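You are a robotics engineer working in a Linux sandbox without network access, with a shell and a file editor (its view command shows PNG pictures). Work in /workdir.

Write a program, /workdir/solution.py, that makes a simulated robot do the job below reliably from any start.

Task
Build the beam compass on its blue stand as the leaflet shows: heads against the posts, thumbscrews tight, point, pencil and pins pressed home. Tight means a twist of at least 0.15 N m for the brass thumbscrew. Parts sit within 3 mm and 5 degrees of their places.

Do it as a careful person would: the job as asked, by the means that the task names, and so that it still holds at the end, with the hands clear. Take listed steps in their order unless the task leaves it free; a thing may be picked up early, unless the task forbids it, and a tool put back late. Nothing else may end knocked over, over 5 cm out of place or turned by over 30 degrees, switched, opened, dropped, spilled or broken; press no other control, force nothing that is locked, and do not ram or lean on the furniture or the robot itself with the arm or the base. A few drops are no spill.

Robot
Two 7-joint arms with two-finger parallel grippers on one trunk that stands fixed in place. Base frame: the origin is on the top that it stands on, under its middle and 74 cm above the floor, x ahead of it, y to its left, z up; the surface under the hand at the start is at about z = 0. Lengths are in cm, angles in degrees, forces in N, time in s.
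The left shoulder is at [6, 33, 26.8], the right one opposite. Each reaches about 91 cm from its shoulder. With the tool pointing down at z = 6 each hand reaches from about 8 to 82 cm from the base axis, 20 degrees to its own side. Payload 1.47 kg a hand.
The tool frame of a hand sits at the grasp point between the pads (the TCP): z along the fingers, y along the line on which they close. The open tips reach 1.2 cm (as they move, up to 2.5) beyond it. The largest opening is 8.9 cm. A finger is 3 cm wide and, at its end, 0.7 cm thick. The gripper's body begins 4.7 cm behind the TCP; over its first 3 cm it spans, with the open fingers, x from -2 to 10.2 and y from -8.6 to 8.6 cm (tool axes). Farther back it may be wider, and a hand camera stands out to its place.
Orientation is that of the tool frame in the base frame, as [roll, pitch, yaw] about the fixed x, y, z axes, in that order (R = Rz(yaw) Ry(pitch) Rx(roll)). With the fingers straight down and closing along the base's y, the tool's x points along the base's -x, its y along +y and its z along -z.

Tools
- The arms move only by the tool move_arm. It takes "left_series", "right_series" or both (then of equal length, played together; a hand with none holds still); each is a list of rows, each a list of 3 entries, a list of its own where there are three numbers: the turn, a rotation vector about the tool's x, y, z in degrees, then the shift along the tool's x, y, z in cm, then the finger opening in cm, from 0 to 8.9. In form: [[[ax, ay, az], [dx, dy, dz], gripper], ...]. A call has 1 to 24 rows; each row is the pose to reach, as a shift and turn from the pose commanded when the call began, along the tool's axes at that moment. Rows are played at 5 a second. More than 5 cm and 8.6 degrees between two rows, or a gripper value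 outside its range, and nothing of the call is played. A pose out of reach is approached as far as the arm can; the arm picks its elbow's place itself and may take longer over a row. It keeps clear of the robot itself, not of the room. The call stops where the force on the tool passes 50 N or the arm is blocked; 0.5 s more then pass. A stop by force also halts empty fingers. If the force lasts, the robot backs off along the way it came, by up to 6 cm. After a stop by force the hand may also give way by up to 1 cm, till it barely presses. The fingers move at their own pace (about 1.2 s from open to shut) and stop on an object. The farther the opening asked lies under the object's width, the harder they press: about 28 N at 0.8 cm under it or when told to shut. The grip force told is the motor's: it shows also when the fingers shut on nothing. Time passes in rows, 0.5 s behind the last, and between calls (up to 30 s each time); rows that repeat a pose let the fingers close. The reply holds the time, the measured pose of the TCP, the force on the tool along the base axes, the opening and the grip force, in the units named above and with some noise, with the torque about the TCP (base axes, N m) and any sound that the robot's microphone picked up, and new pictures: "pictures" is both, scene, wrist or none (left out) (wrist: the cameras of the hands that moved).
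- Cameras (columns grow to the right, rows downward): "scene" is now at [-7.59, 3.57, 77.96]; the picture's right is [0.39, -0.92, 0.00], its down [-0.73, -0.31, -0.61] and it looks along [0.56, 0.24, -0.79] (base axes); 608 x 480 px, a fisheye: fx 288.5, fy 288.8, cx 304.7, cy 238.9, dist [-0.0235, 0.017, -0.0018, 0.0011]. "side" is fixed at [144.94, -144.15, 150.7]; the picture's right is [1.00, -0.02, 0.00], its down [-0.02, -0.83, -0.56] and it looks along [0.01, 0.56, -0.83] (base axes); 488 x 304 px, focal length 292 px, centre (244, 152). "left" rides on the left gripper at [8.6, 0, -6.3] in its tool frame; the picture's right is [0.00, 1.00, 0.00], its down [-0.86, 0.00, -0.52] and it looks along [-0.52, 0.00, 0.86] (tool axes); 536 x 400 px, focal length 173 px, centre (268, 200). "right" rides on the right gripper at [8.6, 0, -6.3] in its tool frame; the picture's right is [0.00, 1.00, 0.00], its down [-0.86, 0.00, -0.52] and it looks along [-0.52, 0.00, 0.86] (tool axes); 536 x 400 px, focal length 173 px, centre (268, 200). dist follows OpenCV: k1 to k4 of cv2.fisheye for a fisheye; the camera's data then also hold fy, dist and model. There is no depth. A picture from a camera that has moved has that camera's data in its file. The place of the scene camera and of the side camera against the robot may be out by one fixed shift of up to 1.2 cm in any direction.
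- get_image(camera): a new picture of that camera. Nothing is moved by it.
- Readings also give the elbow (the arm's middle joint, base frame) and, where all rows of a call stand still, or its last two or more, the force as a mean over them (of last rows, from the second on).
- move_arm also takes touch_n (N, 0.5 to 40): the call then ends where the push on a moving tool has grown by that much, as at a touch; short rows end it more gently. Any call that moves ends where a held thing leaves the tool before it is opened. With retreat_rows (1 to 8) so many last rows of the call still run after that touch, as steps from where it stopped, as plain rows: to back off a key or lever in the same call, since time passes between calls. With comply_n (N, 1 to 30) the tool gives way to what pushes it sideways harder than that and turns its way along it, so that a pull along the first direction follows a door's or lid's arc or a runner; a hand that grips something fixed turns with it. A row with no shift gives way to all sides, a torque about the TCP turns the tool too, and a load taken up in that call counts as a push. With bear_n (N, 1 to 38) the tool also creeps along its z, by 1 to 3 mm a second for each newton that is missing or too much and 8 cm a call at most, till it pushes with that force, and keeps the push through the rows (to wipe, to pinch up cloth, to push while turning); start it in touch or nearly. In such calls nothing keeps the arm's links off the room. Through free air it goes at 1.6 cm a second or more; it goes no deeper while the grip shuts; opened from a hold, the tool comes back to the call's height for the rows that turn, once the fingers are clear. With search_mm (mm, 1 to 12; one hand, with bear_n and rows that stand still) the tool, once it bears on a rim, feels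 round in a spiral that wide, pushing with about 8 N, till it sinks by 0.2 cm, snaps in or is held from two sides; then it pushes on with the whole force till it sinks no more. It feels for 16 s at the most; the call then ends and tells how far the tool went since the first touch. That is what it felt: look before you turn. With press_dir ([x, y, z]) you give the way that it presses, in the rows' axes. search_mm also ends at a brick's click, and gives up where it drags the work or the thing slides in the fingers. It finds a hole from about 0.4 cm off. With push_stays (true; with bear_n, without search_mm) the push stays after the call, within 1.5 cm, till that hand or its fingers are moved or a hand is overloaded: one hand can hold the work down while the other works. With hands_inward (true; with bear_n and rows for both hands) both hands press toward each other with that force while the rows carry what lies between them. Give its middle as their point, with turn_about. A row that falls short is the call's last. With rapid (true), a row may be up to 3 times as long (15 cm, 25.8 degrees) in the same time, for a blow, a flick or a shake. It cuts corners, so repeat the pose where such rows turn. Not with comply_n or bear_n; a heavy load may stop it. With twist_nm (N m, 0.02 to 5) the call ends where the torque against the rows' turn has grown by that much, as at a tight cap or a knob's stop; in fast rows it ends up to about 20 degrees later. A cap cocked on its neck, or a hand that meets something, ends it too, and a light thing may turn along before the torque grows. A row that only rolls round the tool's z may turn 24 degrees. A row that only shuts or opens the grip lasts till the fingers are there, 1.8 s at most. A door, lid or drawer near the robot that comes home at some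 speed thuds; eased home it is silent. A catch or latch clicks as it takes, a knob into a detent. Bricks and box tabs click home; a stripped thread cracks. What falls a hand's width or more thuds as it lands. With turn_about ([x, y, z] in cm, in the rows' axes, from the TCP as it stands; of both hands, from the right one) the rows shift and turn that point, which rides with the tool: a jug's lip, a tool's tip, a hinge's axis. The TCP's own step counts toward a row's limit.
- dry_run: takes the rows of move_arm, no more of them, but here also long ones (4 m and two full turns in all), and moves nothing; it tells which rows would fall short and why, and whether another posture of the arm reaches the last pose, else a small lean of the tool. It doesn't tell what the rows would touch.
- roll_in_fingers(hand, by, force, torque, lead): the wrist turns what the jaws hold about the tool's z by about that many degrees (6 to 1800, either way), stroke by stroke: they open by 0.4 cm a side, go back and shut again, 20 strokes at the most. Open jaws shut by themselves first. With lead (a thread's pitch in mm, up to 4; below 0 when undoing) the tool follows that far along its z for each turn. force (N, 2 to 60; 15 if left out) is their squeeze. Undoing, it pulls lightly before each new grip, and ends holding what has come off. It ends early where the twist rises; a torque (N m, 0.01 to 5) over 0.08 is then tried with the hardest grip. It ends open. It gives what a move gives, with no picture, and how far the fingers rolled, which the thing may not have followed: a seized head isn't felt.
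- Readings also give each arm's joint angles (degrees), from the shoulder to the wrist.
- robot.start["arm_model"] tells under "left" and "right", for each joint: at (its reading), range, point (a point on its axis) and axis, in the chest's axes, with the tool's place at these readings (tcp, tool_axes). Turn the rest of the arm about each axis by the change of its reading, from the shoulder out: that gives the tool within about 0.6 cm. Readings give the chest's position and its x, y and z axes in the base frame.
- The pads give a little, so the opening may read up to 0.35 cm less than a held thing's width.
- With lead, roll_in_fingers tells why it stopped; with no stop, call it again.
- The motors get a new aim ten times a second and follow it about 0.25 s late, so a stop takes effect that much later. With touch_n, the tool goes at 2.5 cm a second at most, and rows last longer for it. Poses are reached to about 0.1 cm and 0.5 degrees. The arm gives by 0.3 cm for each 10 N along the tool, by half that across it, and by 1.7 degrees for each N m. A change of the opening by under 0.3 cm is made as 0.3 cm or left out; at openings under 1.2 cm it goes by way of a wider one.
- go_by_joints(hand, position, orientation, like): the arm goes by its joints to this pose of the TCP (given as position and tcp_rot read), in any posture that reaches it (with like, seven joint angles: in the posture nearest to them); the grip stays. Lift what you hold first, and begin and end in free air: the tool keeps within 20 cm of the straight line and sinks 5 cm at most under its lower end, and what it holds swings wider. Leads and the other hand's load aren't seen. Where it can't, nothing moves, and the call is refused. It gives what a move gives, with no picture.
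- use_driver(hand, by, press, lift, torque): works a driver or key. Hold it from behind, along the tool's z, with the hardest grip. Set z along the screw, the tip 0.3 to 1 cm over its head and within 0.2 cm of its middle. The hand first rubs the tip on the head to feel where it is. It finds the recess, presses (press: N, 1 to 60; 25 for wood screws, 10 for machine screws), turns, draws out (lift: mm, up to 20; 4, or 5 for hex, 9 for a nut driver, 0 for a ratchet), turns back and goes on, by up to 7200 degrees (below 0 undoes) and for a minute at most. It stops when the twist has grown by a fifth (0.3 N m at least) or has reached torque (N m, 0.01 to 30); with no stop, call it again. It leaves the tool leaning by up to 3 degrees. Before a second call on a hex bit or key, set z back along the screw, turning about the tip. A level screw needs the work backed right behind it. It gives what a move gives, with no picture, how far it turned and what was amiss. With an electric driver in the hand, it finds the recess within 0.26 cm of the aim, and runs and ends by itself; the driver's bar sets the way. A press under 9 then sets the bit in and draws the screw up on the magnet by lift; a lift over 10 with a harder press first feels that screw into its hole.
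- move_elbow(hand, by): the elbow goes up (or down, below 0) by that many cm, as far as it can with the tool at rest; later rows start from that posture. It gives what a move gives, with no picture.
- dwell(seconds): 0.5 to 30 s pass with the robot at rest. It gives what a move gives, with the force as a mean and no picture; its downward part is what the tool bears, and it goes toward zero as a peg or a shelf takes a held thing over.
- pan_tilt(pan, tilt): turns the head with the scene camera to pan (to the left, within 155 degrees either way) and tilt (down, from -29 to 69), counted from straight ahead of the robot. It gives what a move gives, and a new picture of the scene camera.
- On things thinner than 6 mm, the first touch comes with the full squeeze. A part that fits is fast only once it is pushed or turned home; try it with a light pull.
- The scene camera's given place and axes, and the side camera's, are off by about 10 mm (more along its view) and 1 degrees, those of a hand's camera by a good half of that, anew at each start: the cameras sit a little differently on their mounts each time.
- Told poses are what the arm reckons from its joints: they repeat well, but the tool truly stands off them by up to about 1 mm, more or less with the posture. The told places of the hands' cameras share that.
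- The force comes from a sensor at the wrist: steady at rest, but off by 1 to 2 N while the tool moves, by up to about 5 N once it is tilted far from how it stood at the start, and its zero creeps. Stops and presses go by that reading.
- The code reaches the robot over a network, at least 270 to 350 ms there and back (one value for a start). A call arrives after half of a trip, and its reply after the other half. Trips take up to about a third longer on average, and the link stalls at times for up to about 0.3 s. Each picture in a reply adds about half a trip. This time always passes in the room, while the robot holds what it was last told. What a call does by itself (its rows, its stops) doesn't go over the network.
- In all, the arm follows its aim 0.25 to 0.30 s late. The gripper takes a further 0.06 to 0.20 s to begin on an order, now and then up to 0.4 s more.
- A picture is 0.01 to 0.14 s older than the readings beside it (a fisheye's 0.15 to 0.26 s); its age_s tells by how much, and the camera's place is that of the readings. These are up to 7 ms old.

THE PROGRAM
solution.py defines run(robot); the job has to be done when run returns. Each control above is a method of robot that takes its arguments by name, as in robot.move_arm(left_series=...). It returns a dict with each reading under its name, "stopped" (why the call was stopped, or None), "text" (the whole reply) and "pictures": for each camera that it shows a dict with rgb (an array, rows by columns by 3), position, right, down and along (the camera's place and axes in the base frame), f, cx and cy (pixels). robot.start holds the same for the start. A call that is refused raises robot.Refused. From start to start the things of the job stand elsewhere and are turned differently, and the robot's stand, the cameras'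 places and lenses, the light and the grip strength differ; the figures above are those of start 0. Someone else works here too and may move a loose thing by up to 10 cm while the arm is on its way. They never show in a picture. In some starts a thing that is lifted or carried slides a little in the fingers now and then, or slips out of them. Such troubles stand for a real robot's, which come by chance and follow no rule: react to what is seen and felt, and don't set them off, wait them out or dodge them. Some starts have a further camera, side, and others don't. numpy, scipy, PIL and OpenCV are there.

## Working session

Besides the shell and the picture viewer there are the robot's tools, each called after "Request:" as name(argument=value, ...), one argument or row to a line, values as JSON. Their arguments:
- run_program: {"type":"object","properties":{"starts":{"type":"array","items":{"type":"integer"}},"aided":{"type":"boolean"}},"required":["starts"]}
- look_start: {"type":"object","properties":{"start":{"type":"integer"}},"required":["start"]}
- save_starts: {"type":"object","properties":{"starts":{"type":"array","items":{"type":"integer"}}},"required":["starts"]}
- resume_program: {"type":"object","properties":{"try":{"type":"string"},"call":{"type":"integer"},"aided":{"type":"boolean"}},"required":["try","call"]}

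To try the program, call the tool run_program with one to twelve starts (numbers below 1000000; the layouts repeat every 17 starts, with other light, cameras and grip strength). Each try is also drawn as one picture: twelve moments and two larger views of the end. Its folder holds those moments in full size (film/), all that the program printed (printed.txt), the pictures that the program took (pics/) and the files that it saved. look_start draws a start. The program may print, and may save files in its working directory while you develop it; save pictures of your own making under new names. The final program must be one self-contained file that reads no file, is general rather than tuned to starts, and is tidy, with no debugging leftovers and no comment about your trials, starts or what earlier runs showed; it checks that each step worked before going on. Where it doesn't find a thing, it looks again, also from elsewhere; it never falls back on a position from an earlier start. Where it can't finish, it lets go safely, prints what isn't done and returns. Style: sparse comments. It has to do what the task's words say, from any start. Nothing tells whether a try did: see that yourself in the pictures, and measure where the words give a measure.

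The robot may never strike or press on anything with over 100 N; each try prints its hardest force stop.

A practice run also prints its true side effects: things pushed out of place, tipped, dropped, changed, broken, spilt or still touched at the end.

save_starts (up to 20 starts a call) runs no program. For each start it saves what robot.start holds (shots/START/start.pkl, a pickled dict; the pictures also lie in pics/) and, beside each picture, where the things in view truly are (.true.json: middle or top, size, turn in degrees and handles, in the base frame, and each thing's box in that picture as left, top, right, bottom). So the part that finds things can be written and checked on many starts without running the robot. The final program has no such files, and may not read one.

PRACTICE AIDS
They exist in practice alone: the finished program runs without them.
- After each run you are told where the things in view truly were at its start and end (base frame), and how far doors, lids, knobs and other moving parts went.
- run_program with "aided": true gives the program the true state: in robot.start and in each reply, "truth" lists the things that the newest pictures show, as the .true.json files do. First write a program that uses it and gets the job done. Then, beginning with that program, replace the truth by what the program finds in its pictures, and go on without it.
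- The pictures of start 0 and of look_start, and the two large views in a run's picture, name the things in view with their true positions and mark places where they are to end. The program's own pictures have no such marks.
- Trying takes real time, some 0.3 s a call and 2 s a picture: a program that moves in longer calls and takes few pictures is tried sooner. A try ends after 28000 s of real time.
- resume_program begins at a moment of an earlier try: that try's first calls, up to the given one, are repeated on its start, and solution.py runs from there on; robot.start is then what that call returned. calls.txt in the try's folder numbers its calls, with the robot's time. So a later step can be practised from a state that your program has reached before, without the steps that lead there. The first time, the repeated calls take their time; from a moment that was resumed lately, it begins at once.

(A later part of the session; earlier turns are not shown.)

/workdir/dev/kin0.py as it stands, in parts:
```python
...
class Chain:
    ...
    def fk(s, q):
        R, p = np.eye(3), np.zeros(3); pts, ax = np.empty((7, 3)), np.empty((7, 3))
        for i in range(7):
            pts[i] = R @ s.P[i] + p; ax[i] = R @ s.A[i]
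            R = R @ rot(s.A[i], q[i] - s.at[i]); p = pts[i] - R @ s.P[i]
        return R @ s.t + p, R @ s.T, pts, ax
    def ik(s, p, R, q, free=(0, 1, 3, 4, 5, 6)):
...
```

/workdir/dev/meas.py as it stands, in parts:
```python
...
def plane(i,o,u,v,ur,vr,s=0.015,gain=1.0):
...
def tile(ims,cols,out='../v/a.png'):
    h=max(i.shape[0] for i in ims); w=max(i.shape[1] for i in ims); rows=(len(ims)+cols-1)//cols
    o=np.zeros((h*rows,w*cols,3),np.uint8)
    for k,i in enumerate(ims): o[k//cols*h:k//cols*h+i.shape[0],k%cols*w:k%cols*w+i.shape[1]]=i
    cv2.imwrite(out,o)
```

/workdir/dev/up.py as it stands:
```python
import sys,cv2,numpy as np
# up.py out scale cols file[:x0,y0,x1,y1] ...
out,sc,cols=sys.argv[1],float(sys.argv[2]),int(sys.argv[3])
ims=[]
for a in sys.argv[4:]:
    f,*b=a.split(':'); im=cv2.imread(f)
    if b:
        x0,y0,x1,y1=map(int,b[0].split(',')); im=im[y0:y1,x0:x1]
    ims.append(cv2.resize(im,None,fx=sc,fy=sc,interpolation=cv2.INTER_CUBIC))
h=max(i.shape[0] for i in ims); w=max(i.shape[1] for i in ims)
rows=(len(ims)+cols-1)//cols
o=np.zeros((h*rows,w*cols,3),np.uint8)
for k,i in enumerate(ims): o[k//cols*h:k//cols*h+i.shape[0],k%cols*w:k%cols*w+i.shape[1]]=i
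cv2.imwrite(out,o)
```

View /workdir/v/a.png

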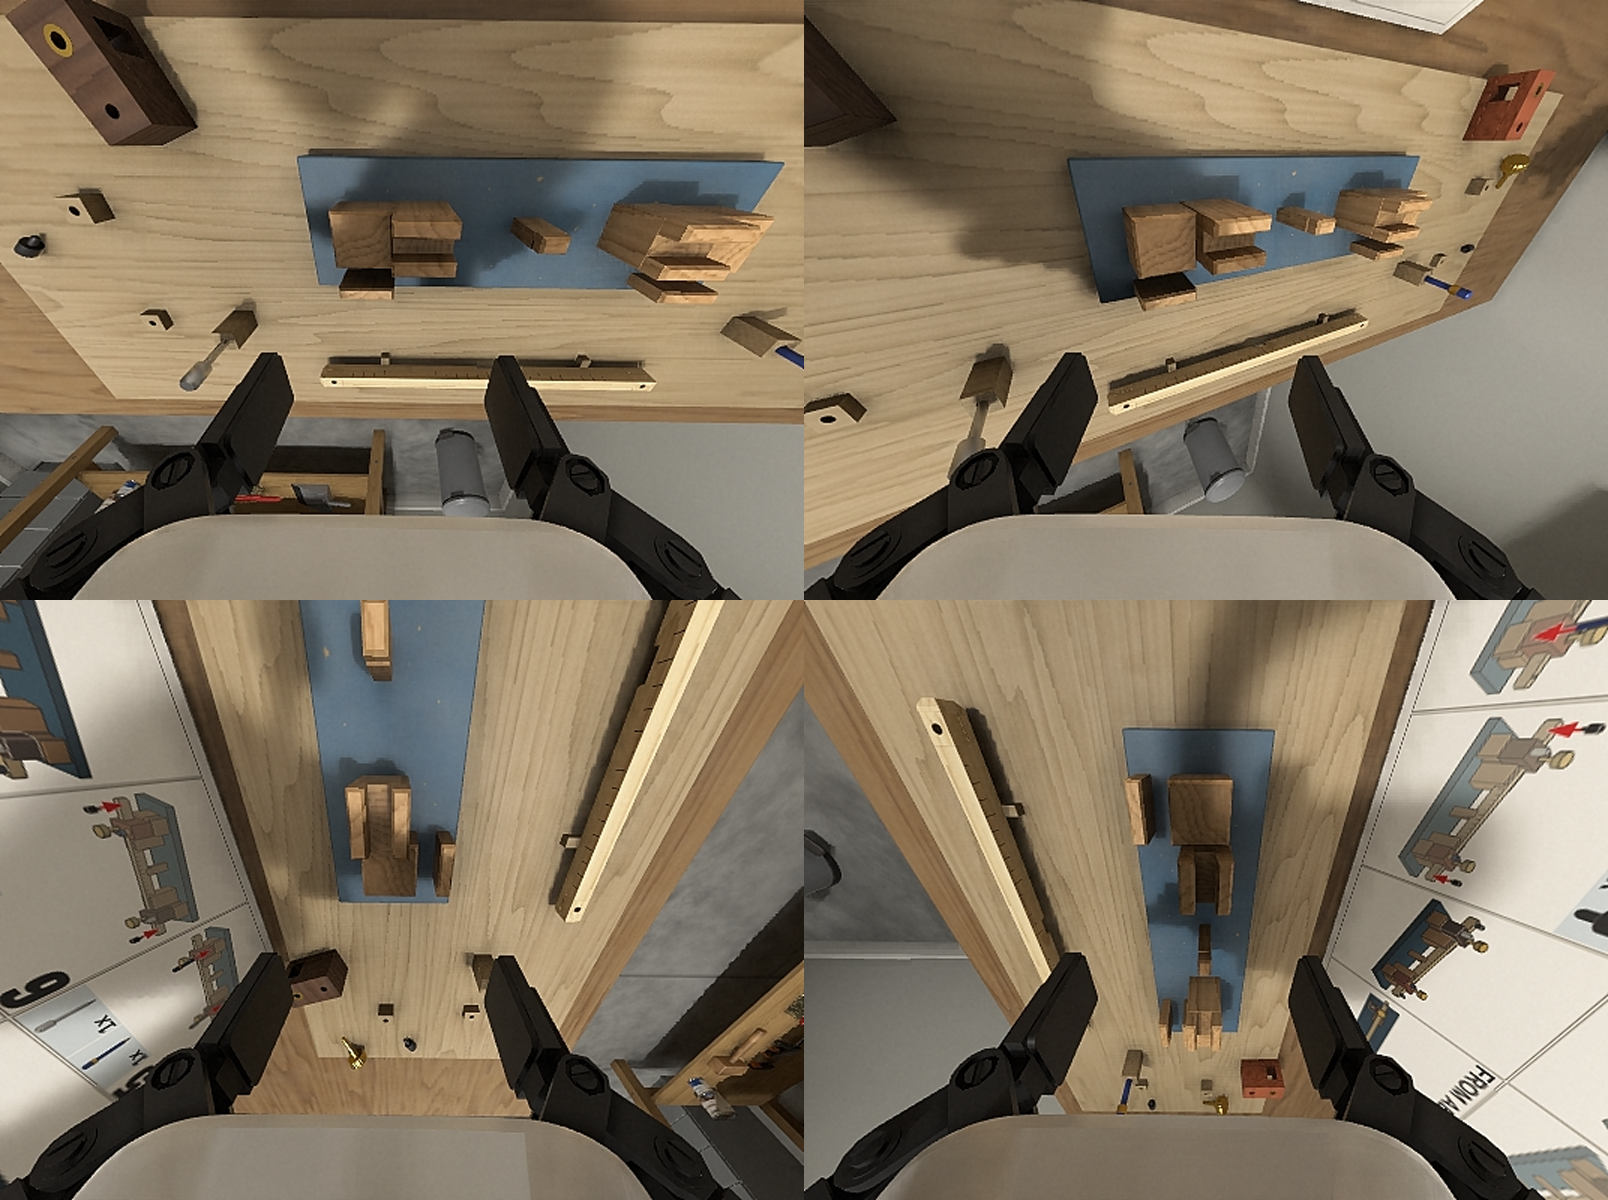

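View /workdir/v/b.png

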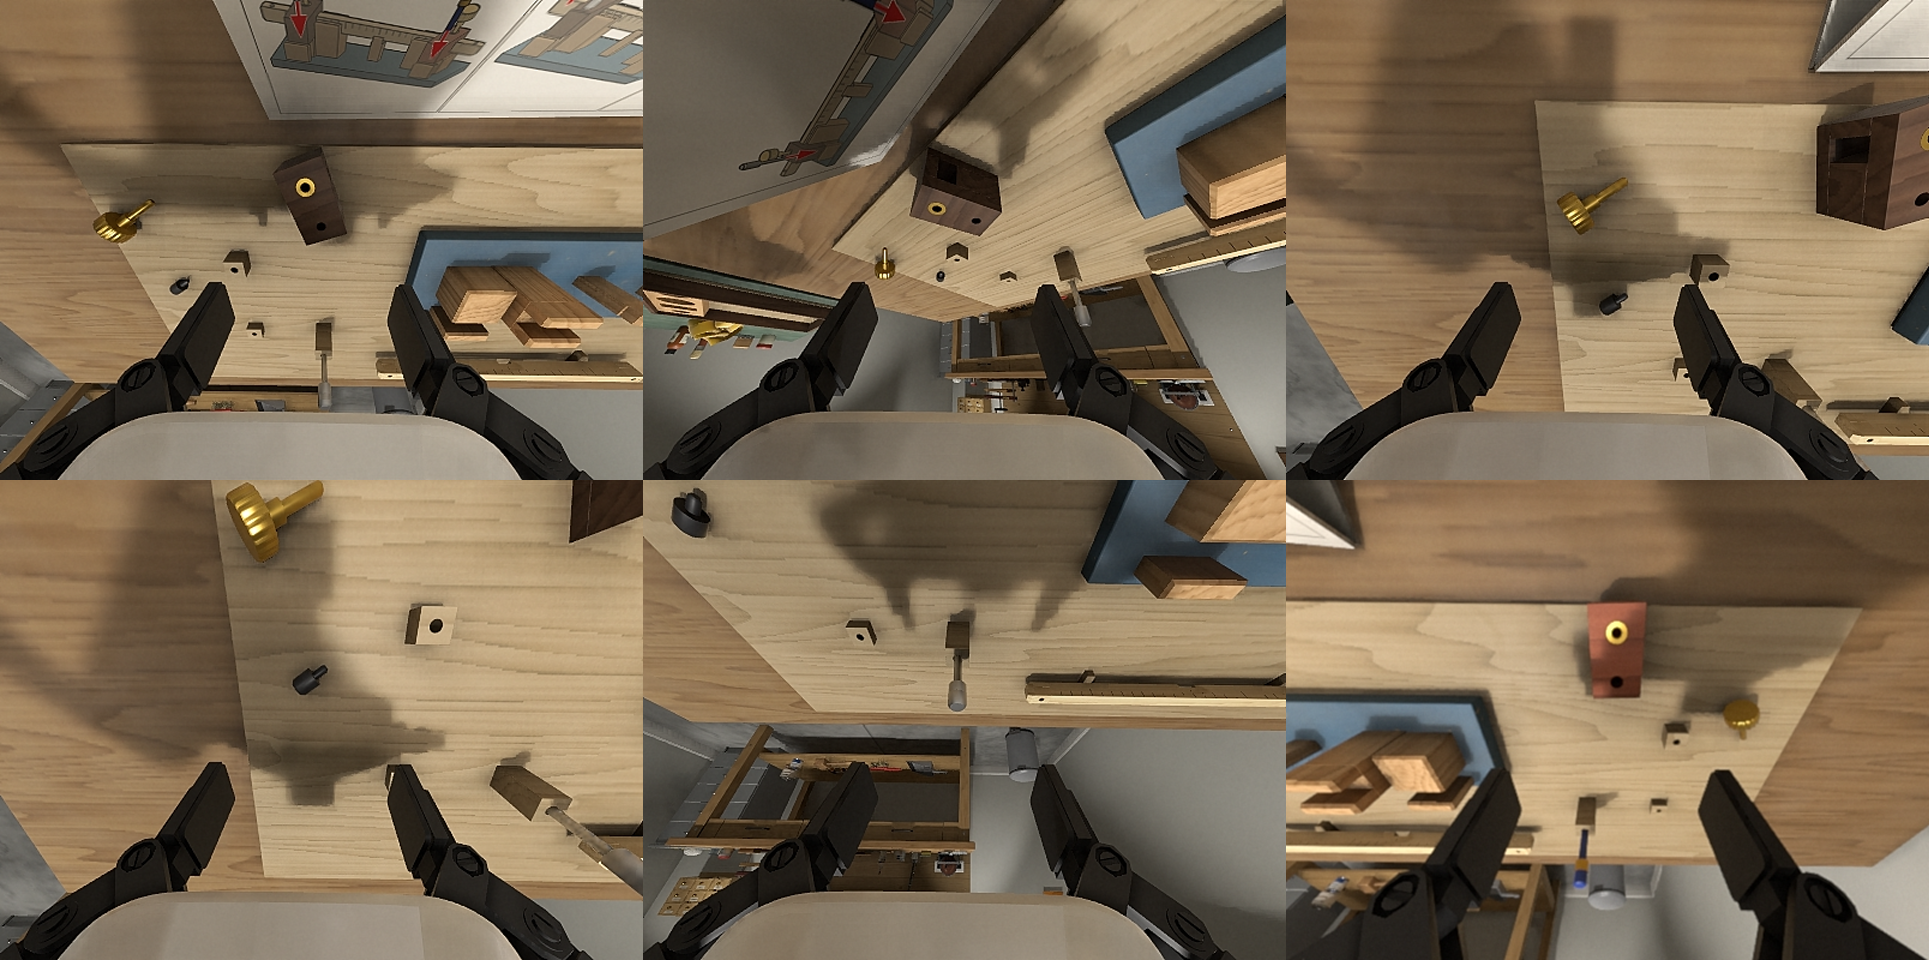

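View /workdir/v/c.png

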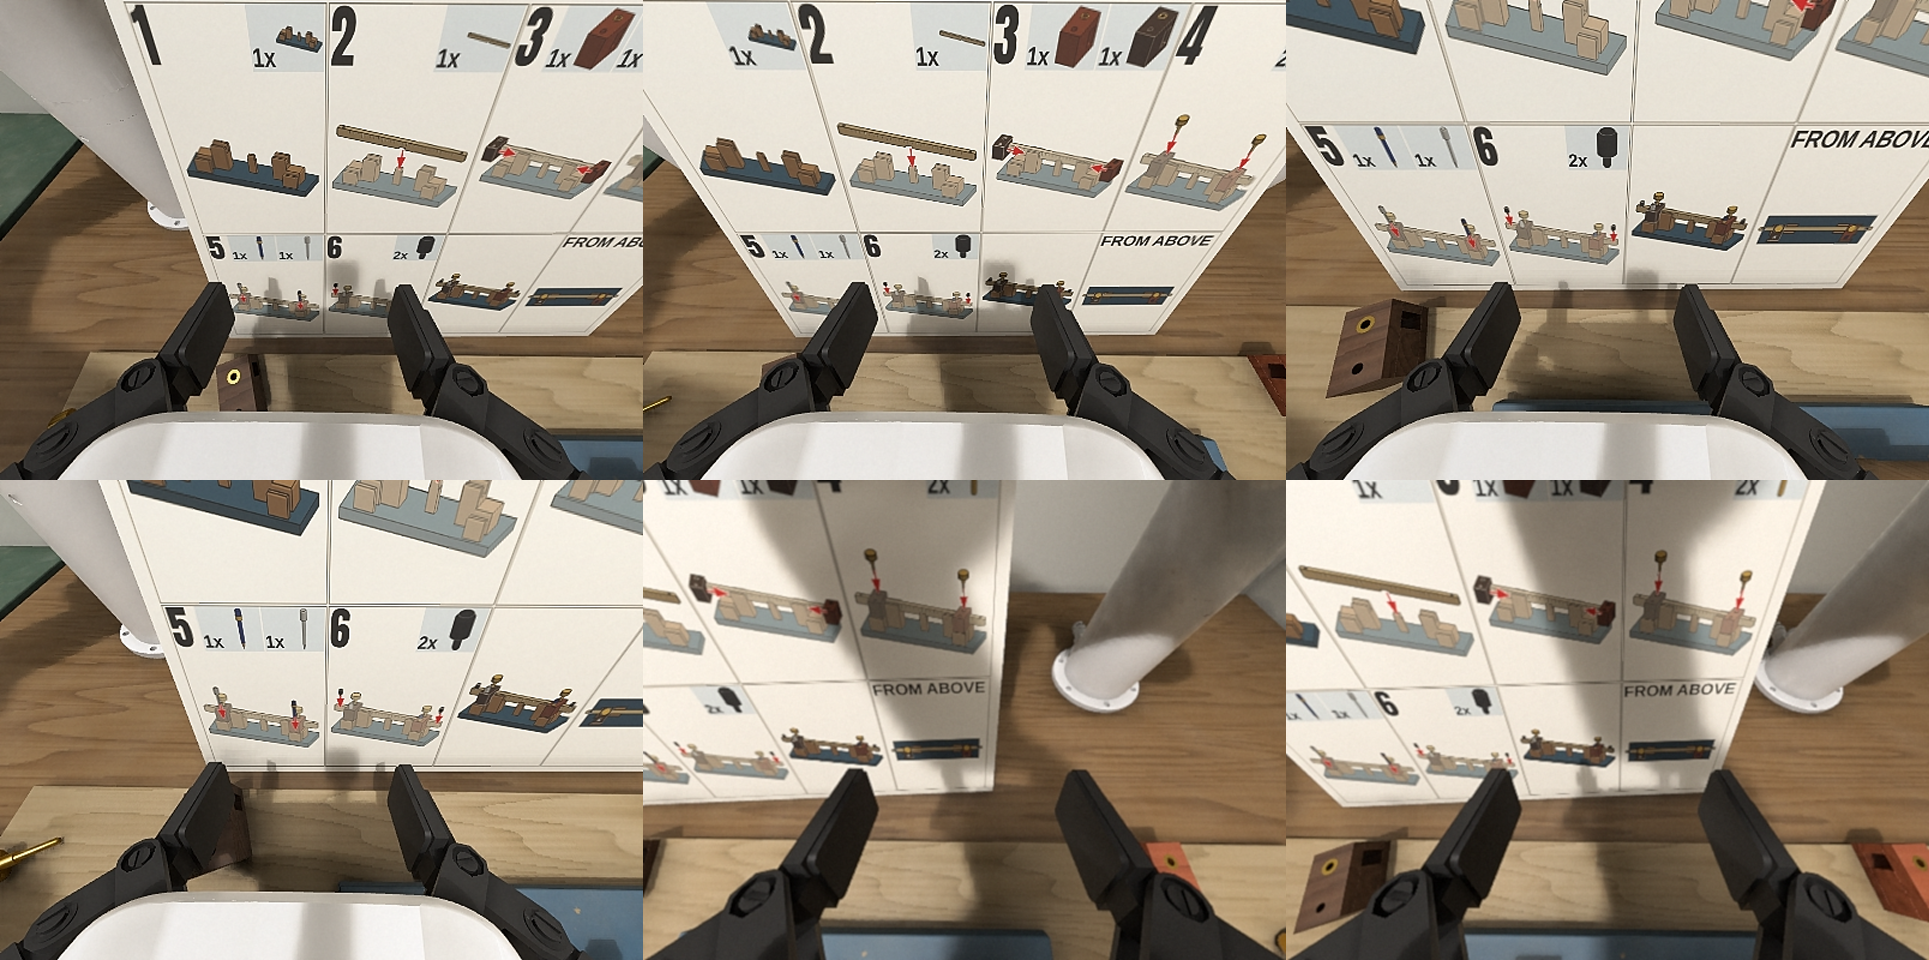

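```bash
cd /workdir; python3 - <<'E'
import pickle,numpy as np,sys,json,glob
sys.path.insert(0,'dev')
from kin0 import *
np.set_printoptions(suppress=True,precision=1,linewidth=200)
for s in range(17):
    st=pickle.load(open(f'shots/{s}/start.pkl','rb'))
    lf=[t for f in glob.glob(f'shots/{s}/pics/*.true.json') for t in json.load(open(f))['things'] if 'leaflet' in t['name']]
    print(s,np.array(st['left_joint angles']),np.array(st['right_joint angles']),lf[0]['centre'] if lf else None, st['head pan, tilt'])
st=pickle.load(open(f'shots/2/start.pkl','rb'))
for sd in ('left','right'):
    ch=Chain(st['arm_model'][sd],np.array(st['chest position'])); print(sd,ch.lo,ch.hi); t,T,pts,ax=ch.fk(np.zeros(7)); print(t,T,pts,ax,sep='\n')
log=pickle.load(open('runs/004_start2/log.pkl','rb'))
ch=Chain(st['arm_model']['right'],np.array(st['chest position']))
for i in range(1,34):
    q0=np.array(log[i-1]['right_joint angles']); q1=np.array(log[i]['right_joint angles'])
    p0,R0=ch.fk(q0)[:2]; p1,R1=ch.fk(q1)[:2]; w=Rotation.from_matrix(R0.T@R1).as_rotvec(); q=q0.copy()
    for k in range(1,21):
        q=ch.ik(p0+(p1-p0)*k/20,R0@Rotation.from_rotvec(w*k/20).as_matrix(),q,free=range(7))
        if q is None: break
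    print(i,q1,None if q is None else q1-q)
E
```

```text
0 [  63.    55.7 -111.9  108.1   50.4   96.7  125.6] [  56.8  -31.4  -45.4  125.5  -22.3   78.5 -159.4] None [23.0, 52.3]
1 [  67.   -52.7  -48.6  129.3  -36.6   91.4 -148.4] [  77.1  -46.4  -55.1  123.3  -36.4   88.1 -146.1] None [32.3, 68.8]
2 [-11.9 -12.5  -9.3 117.4  -2.   74.9 159.6] [  42.9    2.3    4.5   91.4   -0.2   86.3 -132.6] [17.0, -1.1, 13.3] [24.2, 40.3]
3 [  63.6  -40.8  -38.9  133.5  -24.5   81.2 -143.9] [   6.     5.2   22.7  105.7   -2.1   69.5 -150.6] [16.4, -1.1, 13.3] [11.7, 52.5]
4 [  45.4  -34.   -35.   134.9  -19.4   74.9 -159.5] [  27.5    2.2    7.5  108.5   -0.3   69.3 -144.9] [16.6, 0.3, 13.3] [30.8, 68.8]
5 [  66.5  -42.9  -41.9  124.7  -27.1   89.9 -146.7] [  30.9    9.7    9.9   83.2   -1.7   87.2 -139.2] [16.7, 0.4, 13.3] [15.0, 68.8]
6 [  54.8  -46.   -30.   125.   -21.3   96.5 -149.6] [ -37.8   38.4   54.5   81.   -31.4   76.5 -162. ] [16.5, 2.8, 13.3] [-2.6, 47.9]
7 [  82.6  -45.6  -44.7  121.6  -30.4   93.8 -134.3] [  48.9  -15.3  -10.8  122.9   -3.    72.2 -140.7] [16.2, 1.0, 13.3] [-26.4, 68.8]
8 [  56.6  -45.1  -32.5  129.4  -22.3   90.8 -148. ] [  30.7    1.2    3.8   95.9   -0.1   83.  -145.6] [16.1, -2.3, 13.3] [-10.7, 61.6]
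9 [  73.5  -26.5  -64.8  120.2  -24.9   73.3 -161.2] [  80.8  -52.   -58.7  127.5  -42.4   87.1 -141.9] None [-4.0, 36.4]
10 [  72.4  -61.5  -39.3  126.2  -35.1  105.5 -139.5] [ -40.    40.8   59.    80.7  -35.    77.9 -160.3] [16.8, 2.8, 13.3] [19.4, 68.8]
11 [  83.6  -49.4  -56.7  123.6  -39.4   89.2 -140.5] [  44.7   -8.4  -15.6  116.2   -2.4   72.  -150. ] [16.5, -5.3, 13.3] [-20.5, 36.9]
12 [  85.6  -50.5  -44.8  121.5  -33.3   97.8 -131.7] [  46.3  -16.7   -9.   121.5   -2.7   75.  -141.6] [16.2, 2.0, 13.3] [-22.4, 65.0]
13 [  72.2  -26.6  -42.9  124.7  -18.2   76.2 -143. ] [  82.7  -23.1  -50.3  121.   -18.3   75.  -140.2] [17.1, -2.9, 13.3] [4.9, 68.8]
14 [  34.4  -32.6  -30.   130.   -15.8   79.3 -168.6] [  83.7  -52.9  -55.7  121.6  -41.3   93.9 -141.1] None [11.1, 68.8]
15 [  57.5  -50.1  -31.4  126.7  -23.9   98.3 -147.3] [ -36.2   37.    51.5   81.1  -29.1   75.7 -163.2] [16.7, 3.3, 13.3] [7.6, 40.2]
16 [  81.1  -46.8  -45.8  126.4  -31.7   90.2 -134.1] [  47.7  -17.   -10.   115.8   -2.9   80.9 -141.4] [16.8, -1.6, 13.3] [3.3, 58.9]
left [-175. -116. -175.   -3. -175.  -95. -175.] [175. 118. 175. 181. 175. 178. 175.]
[ -4.1  33.  115.1]
[[-1. -0.  0.]
 [ 0. -1. -0.]
 [ 0. -0.  1.]]
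[[  6.   33.   26.8]
 [  6.   33.   26.8]
 [  6.   33.   56.1]
 [ 11.3  33.   56.1]
 [  3.5  33.   90.4]
 [  3.5  33.   90.4]
 [ -4.1  33.  100.1]]
[[ 0.  0. -1.]
 [-0.  1.  0.]
 [ 0.  0. -1.]
 [-0.  1.  0.]
 [ 0.  0. -1.]
 [ 0.  1.  0.]
 [-0.  0. -1.]]
right [-175. -116. -175.   -3. -175.  -95. -175.] [175. 118. 175. 181. 175. 178. 175.]
[ -4.1 -33.  115.1]
[[-1.  0. -0.]
 [-0. -1. -0.]
 [-0. -0.  1.]]
[[  6.  -33.   26.8]
 [  6.  -33.   26.8]
 [  6.  -33.   56.1]
 [ 11.3 -33.   56.1]
 [  3.5 -33.   90.4]
 [  3.5 -33.   90.4]
 [ -4.1 -33.  100.1]]
[[ 0.  0.  1.]
 [-0.  1.  0.]
 [-0. -0.  1.]
 [-0.  1.  0.]
 [-0. -0.  1.]
 [-0.  1.  0.]
 [-0. -0.  1.]]
1 [  30.7   23.6    0.9  102.4   10.6   71.3 -153.3] [-0.3  0.   0.3 -0.  -0.1 -0.   0.1]
2 [  39.4   -6.9    5.8  144.9  -36.9   28.9 -104.2] [-0.3 -0.   0.3  0.   0.1 -0.  -0. ]
3 [ 111.8   -7.4  -83.5  140.    28.    32.2 -175.3] [  66.2   -6.8  -65.8    1.1  -10.8   -3.8 -352.3]
4 [ 175.5  -37.3 -117.   102.7  -43.2   82.8 -106.7] [351.2  -7.7  13.1  -1.   -8.5   5.4   5.5]
5 [134.8 -23.9 -94.8 128.2 -30.   53.6 -76.7] [-1.9 -7.2  3.4 -0.7 -8.5  3.   6.3]
6 [118.5 -12.7 -80.1 134.9 -17.   48.5 -40. ] [-0.3  0.2  0.2  0.   0.3 -0.1 -0.2]
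7 [ 174.1  -29.  -116.5  109.6  -38.1   84.   -17. ] [-2.3 -2.1  3.3 -0.2 -2.   1.4  1.5]
8 [115.5 -16.7 -73.5 137.4 -21.4  49.4  11.9] [-33.2 -31.1  35.7  -0.2 -39.5   0.9  30.3]
9 [ 148.2  -13.  -105.7  125.8   -8.2   59.2   37.8] [-0.6 -0.5  0.7 -0.  -0.5  0.1  0.4]
10 [124.7 -25.1 -84.3 133.6 -31.5  53.7 -29.1] [-0.2  0.6  0.1  0.1  0.7 -0.3 -0.5]
11 [ 142.3  -46.1  -92.4  120.5  -50.8   67.8 -106.1] [ 0.   0.2 -0.1  0.   0.1 -0.1 -0.1]
12 [ 147.2  -53.6  -90.3  118.   -56.9   73.5 -145.1] [-0.   0.3 -0.1  0.   0.2 -0.2 -0.1]
13 [ 157.9  -99.2  -67.2  118.   -87.5  114.4 -175.3] [   9.6  -39.3   18.9   -2.   -25.9   35.9 -351.9]
14 [ 158.  -101.3  -66.1  118.8  -88.9  115.6 -175.2] [ 0.7 -1.6  1.  -0.  -1.1  1.6  0. ]
15 [ 162.4  -89.6  -73.7  102.2  -79.   113.3 -137.3] [-2.5  6.9 -5.5  0.2  5.7 -6.8 -0.9]
16 [164.9 -89.5 -76.3 103.7 -86.  103.2 -90.7] [ 0.  0. -0. -0.  0.  0.  0.]
17 [ 161.6  -81.9  -78.8  124.2 -101.1  101.   -76.1] [-0.1  0.6 -0.3 -0.   0.4 -0.6  0.1]
18 [ 163.3  -86.2  -85.9  102.9 -110.    91.1  -94.3] [ 0.  -0.2  0.2  0.  -0.2  0.2 -0.1]
19 [ 158.5  -91.5  -80.2   79.2  -84.3  104.5 -120.9] [ 0. -0.  0. -0. -0.  0.  0.]
20 [113.4 -96.4 -74.  147.9 -79.6 103.9 -97.9] [-0.6  2.1 -0.4  0.1  0.8 -2.  -0.3]
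21 [122.9 -79.7 -69.2 157.2 -81.2 108.8 -35.5] [-0.1  0.1  0.   0.   0.  -0.1 -0. ]
22 [129.8 -72.1 -75.5 143.1 -66.  109.    4.4] [-0. -0.  0.  0. -0.  0.  0.]
23 [120.2 -72.3 -77.1 141.3 -56.8 100.   37.9] [-0.   0.1 -0.   0.   0.  -0.1 -0. ]
24 [ 98.4 -92.3 -72.  157.9 -74.2  98.8 -12.8] [ 0.1 -0.2  0.  -0.  -0.1  0.2  0. ]
25 [  92.6  -94.7  -81.8  140.3  -78.3  104.6 -125.6] [-1.1  6.2 -1.6  0.2  2.6 -5.7 -0.9]
26 [ 70.5 -94.3 -80.  155.3 -82.4  98.  -63.8] [ 0.   0.1  0.  -0.   0.  -0.   0. ]
27 [  60.7  -94.8  -82.3  170.5  -98.7   83.5 -128.5] [-0.4  3.7  0.6 -0.1  1.2 -3.5  0.5]
28 [ 105.4  -86.2  -85.7  125.1  -76.6   97.7 -128.6] [ 0. -0.  0. -0. -0.  0.  0.]
29 [ 85.8 -83.6 -83.8 141.5 -81.2  88.9 -62.3] [ 0. -0.  0. -0. -0.  0.  0.]
30 [  80.5  -86.   -84.1  155.2  -99.7   78.  -122.1] [-0.   0.1 -0.  -0.   0.  -0.1  0. ]
31 [ 112.1  -71.5  -77.2  141.2  -93.    77.3 -101.9] [-1.6  6.7 -1.1 -0.1  3.  -6.3  0.4]
32 [134.6 -57.3 -85.2 121.1 -73.9  97.5 -35.7] [ 0.1 -0.5  0.2 -0.  -0.3  0.5  0.1]
33 [ 127.5  -76.2  -81.1  114.8  -73.6   91.8 -116.1] [-0.   0.3 -0.1  0.   0.2 -0.2 -0.1]
```

```bash
cd /workdir; python3 dev/up.py v/a.png 0.62 5 $(for s in 0 1 2 3 4 5 6 7 8 9 10 11 12 13 14 15 16; do echo shots/$s/pics/000_scene.png; done); ls d3 d4
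```

```text
d3:
0.png
1.png
10.png
11.png
12.png
13.png
14.png
15.png
16.png
17.png
18.png
19.png
2.png
20.png
21.png
22.png
23.png
24.png
25.png
26.png
27.png
3.png
4.png
5.png
6.png
7.png
8.png
9.png
s.png

d4:
0.png
1.png
2.png
3.png
4.png
5.png
s0.png
s1.png
s2.png
s3.png
s4.png
s5.png
```

View /workdir/v/a.png

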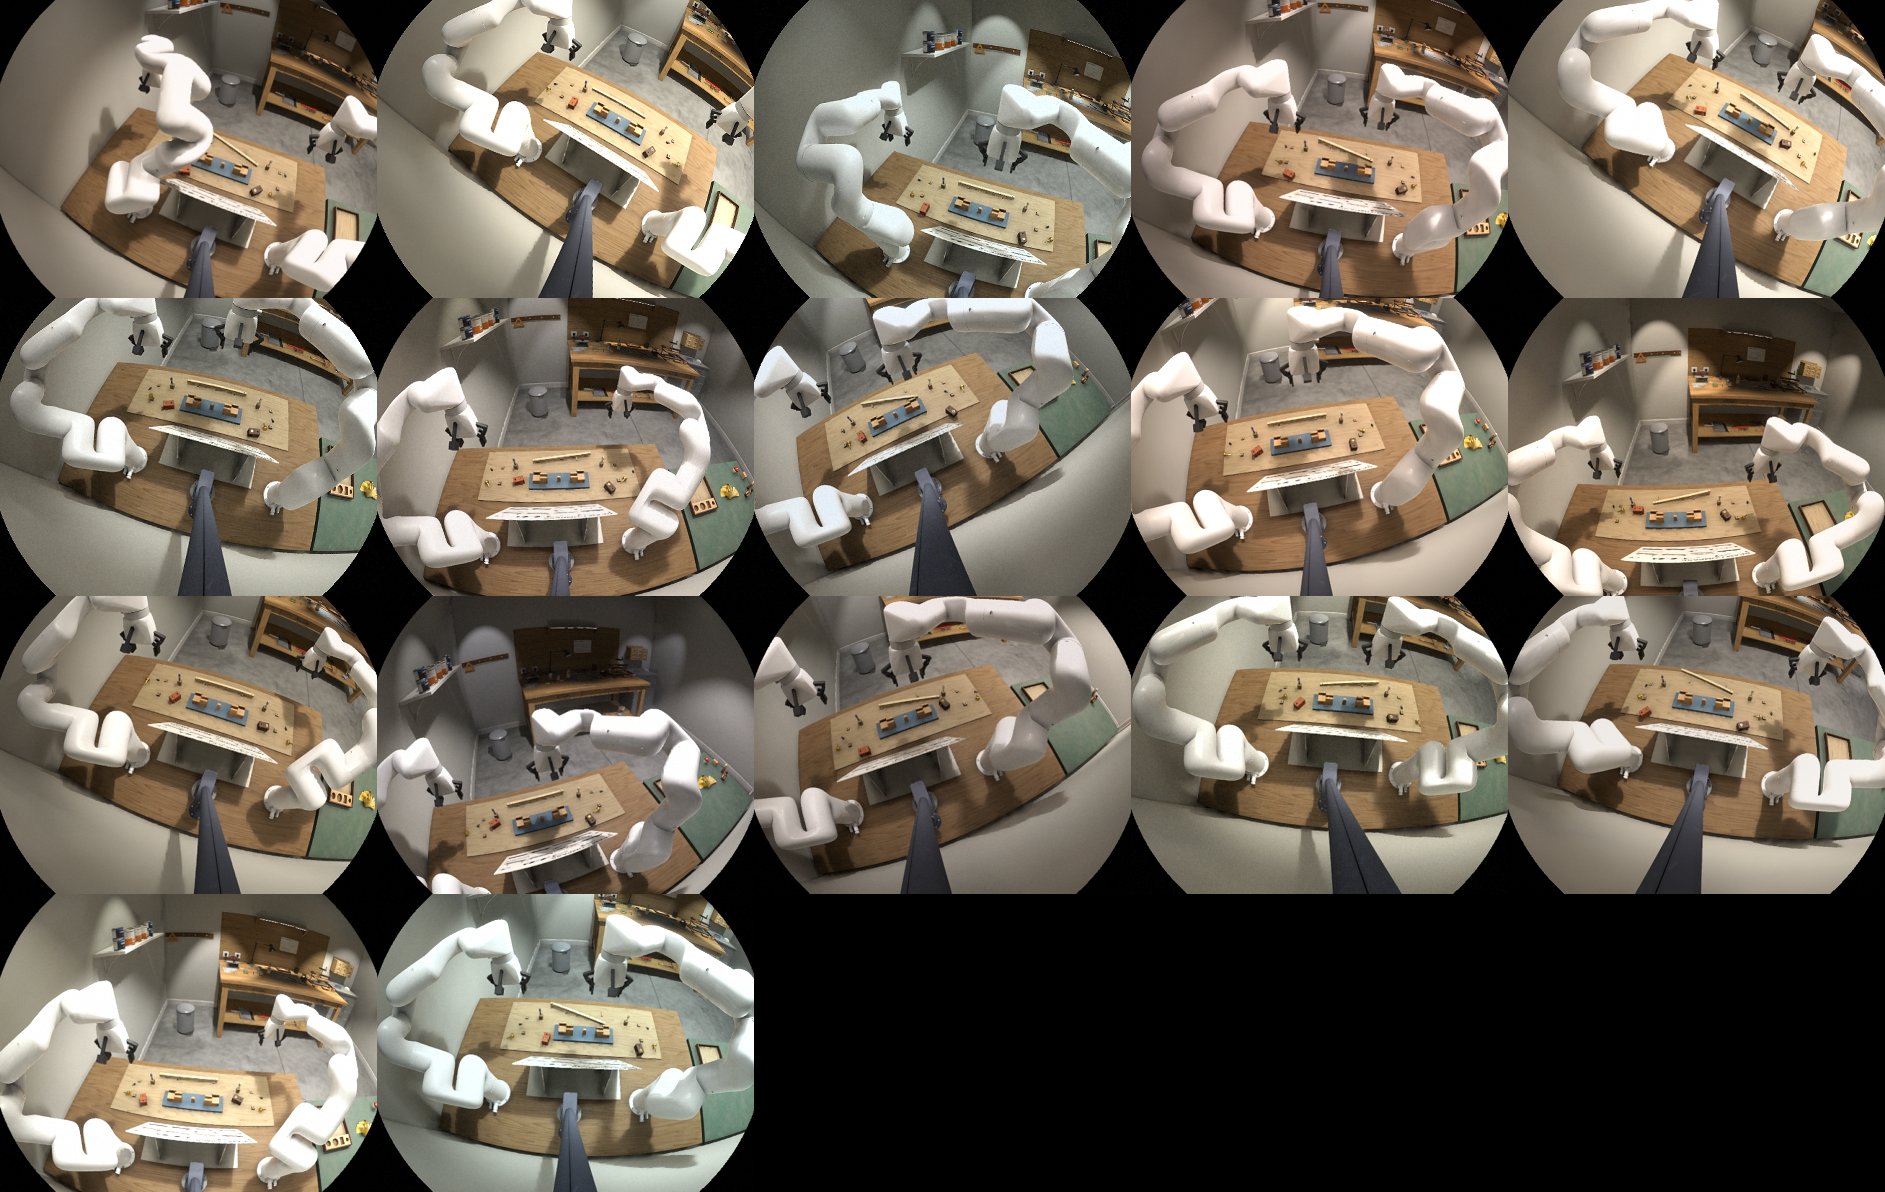

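```bash
cd /workdir; python3 - <<'E'
import pickle,numpy as np
log=pickle.load(open('runs/005_start2/log.pkl','rb'))
for i,r in enumerate(log):
    print(i,r.get('side'),r.get('tag'),r['left_position'],r['left_tcp_rot'],r['left_width'],'|',r['right_position'],r['right_tcp_rot'],r['right_width'],list(r['pictures']))
E
python3 dev/up.py v/a.png 1.2 3 d3/22.png d3/23.png d3/24.png d3/25.png d3/26.png d3/27.png
```

```text
0 right fingers [44.97, 34.99, 30.01] [-180.0, 0.0, -0.1] 8.88 | [41.93, -20.0, 18.02] [-179.9, 14.9, -0.1] 8.88 ['right']
1 right fingers [44.97, 34.98, 30.01] [-180.0, 0.0, -0.1] 8.88 | [41.93, -20.0, 18.02] [-179.9, 14.9, -0.1] 6.0 ['right']
2 right fingers [44.97, 34.98, 30.01] [-180.0, 0.0, -0.1] 8.88 | [41.93, -20.0, 18.01] [-179.9, 14.9, -0.1] 3.0 ['right']
3 right fingers [44.97, 34.98, 30.01] [-180.0, 0.0, -0.1] 8.88 | [41.93, -20.0, 18.01] [-179.9, 14.9, -0.1] 1.2 ['right']
4 right fingers [44.97, 34.98, 30.01] [-180.0, 0.0, -0.1] 8.88 | [41.93, -20.0, 18.01] [-179.9, 14.9, -0.1] 0.0 ['right']
5 right yaw [44.97, 34.98, 30.01] [-180.0, 0.0, -0.1] 8.88 | [42.02, -19.98, 17.95] [-180.0, 0.2, 60.2] 0.0 ['right']
6 right yaw [44.97, 34.98, 30.01] [-180.0, 0.0, -0.1] 8.88 | [42.0, -19.98, 18.04] [-179.8, -0.1, 120.1] 0.0 ['right']
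7 right yaw [44.97, 34.98, 30.01] [-180.0, 0.0, -0.1] 8.88 | [42.03, -20.0, 17.99] [-179.7, -0.1, -0.1] 0.0 ['right']
8 right yaw [44.97, 34.98, 30.01] [-180.0, 0.0, -0.1] 8.88 | [42.0, -20.05, 17.97] [-180.0, 0.1, -60.0] 0.0 ['right']
9 right yaw [44.97, 34.98, 30.01] [-180.0, 0.0, -0.1] 8.88 | [42.05, -19.99, 18.0] [-179.9, -0.2, -120.0] 0.0 ['right']
10 right yaw [44.97, 34.98, 30.01] [-180.0, 0.0, -0.1] 8.88 | [41.91, -19.99, 18.01] [180.0, -0.3, 0.0] 0.0 ['right']
11 left fingers [41.97, 30.02, 17.96] [180.0, 15.0, 0.1] 8.88 | [45.11, -32.0, 27.94] [180.0, 0.0, -0.1] 3.48 ['left']
12 left fingers [41.98, 30.02, 17.96] [180.0, 15.0, 0.1] 6.0 | [45.11, -32.0, 27.94] [180.0, 0.0, -0.1] 3.48 ['left']
13 left fingers [41.98, 30.02, 17.96] [180.0, 15.0, 0.1] 3.0 | [45.11, -32.0, 27.94] [180.0, 0.0, -0.1] 3.48 ['left']
14 left fingers [41.97, 30.02, 17.95] [180.0, 15.0, 0.1] 1.2 | [45.11, -32.0, 27.94] [180.0, 0.0, -0.1] 3.48 ['left']
15 left fingers [41.97, 30.02, 17.95] [180.0, 15.0, 0.1] 0.0 | [45.11, -32.0, 27.94] [180.0, 0.0, -0.1] 3.48 ['left']
16 left yaw [42.04, 30.01, 18.11] [-179.9, 0.0, 60.2] 0.0 | [45.11, -32.0, 27.94] [180.0, 0.0, -0.1] 3.48 ['left']
17 left yaw [42.01, 29.97, 17.92] [-179.8, 0.1, 119.6] 0.0 | [45.11, -32.0, 27.94] [180.0, 0.0, -0.1] 3.48 ['left']
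18 left yaw [41.99, 30.04, 17.97] [-179.7, -0.1, 0.4] 0.0 | [45.11, -32.0, 27.94] [180.0, 0.0, -0.1] 3.48 ['left']
19 left yaw [42.05, 29.96, 18.05] [-179.9, -0.2, -60.3] 0.0 | [45.11, -32.0, 27.94] [180.0, 0.0, -0.1] 3.48 ['left']
20 left yaw [41.97, 30.0, 18.0] [-179.8, 0.0, -119.7] 0.0 | [45.11, -32.0, 27.94] [180.0, 0.0, -0.1] 3.48 ['left']
21 left yaw [41.97, 30.04, 17.95] [179.9, 0.3, -0.3] 0.0 | [45.11, -32.0, 27.94] [180.0, 0.0, -0.1] 3.48 ['left']
22 left hand [44.98, 11.98, 23.98] [-179.7, -60.0, -90.2] 3.48 | [44.98, -7.88, 16.84] [-180.0, 0.1, 0.2] 8.88 ['left']
23 left hand [44.98, 11.98, 23.98] [-179.7, -60.0, -90.2] 3.48 | [45.0, -8.0, 17.06] [-180.0, 0.1, 0.2] 2.97 ['left']
24 left hand [44.98, 11.98, 23.98] [-179.7, -60.0, -90.2] 3.48 | [44.99, -8.01, 17.06] [-179.8, -0.4, -0.3] 0.0 ['left']
25 left hand [44.98, 11.98, 23.98] [-179.7, -60.0, -90.2] 3.48 | [44.99, -7.98, 16.95] [-179.9, -0.1, -89.8] 0.0 ['left']
26 right hor [45.01, 35.01, 27.96] [-180.0, 0.1, 0.2] 3.48 | [38.99, -14.0, 22.03] [100.2, -89.9, -160.3] 0.0 ['scene', 'right']
27 right hor [45.01, 35.02, 27.96] [-180.0, 0.1, 0.2] 3.48 | [39.97, -13.01, 12.97] [107.5, -90.0, -167.4] 0.0 ['scene', 'right']
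```

View /workdir/v/a.png

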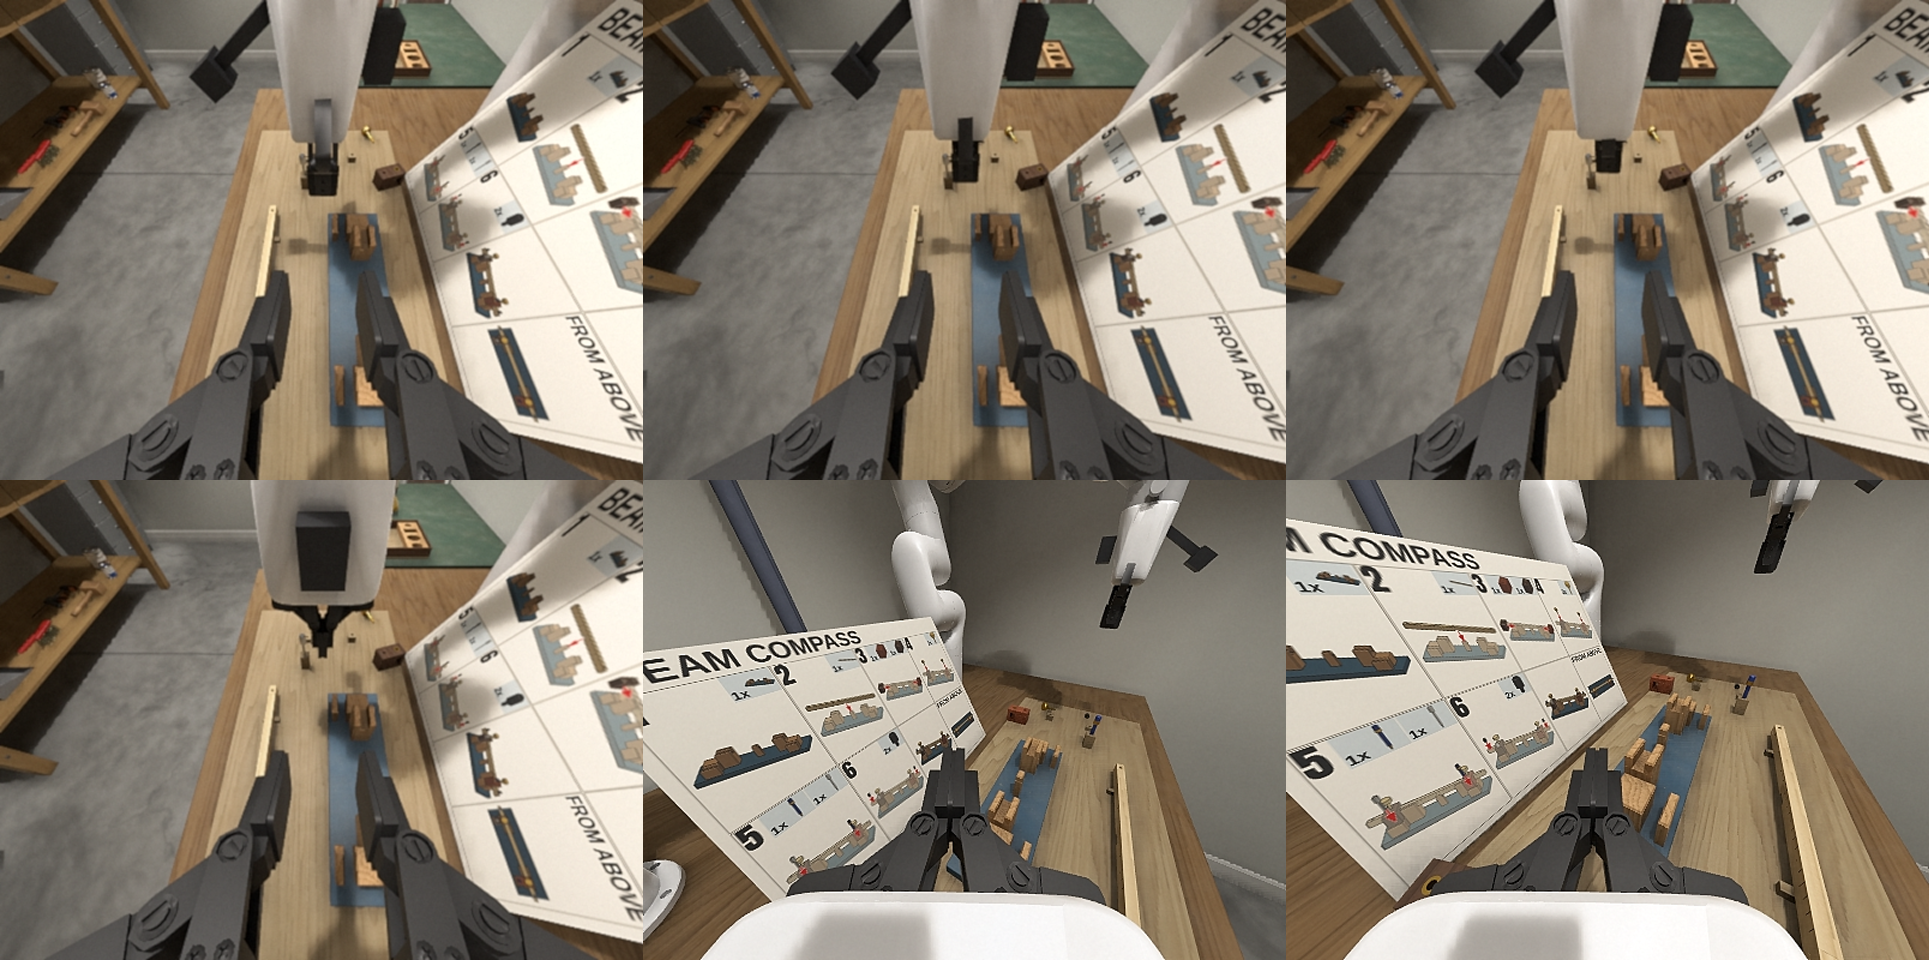

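```bash
cd /workdir/dev; python3 - <<'E'
import meas,pickle,numpy as np
from meas import *
meas.log=pickle.load(open('../runs/005_start2/log.pkl','rb'))
ims=[]
for i in (22,24,25):
    r=meas.log[i]; p=np.array(r['right_position']); R=Rot.from_euler('xyz',r['right_tcp_rot'],degrees=True).as_matrix()
    ims.append(plane(i,p,R[:,0] if i!=25 else R[:,1],R[:,2],(-9,12),(-18,4),s=0.035,gain=1.5))
tile(ims,3)
E
```

```text
(no output)
```

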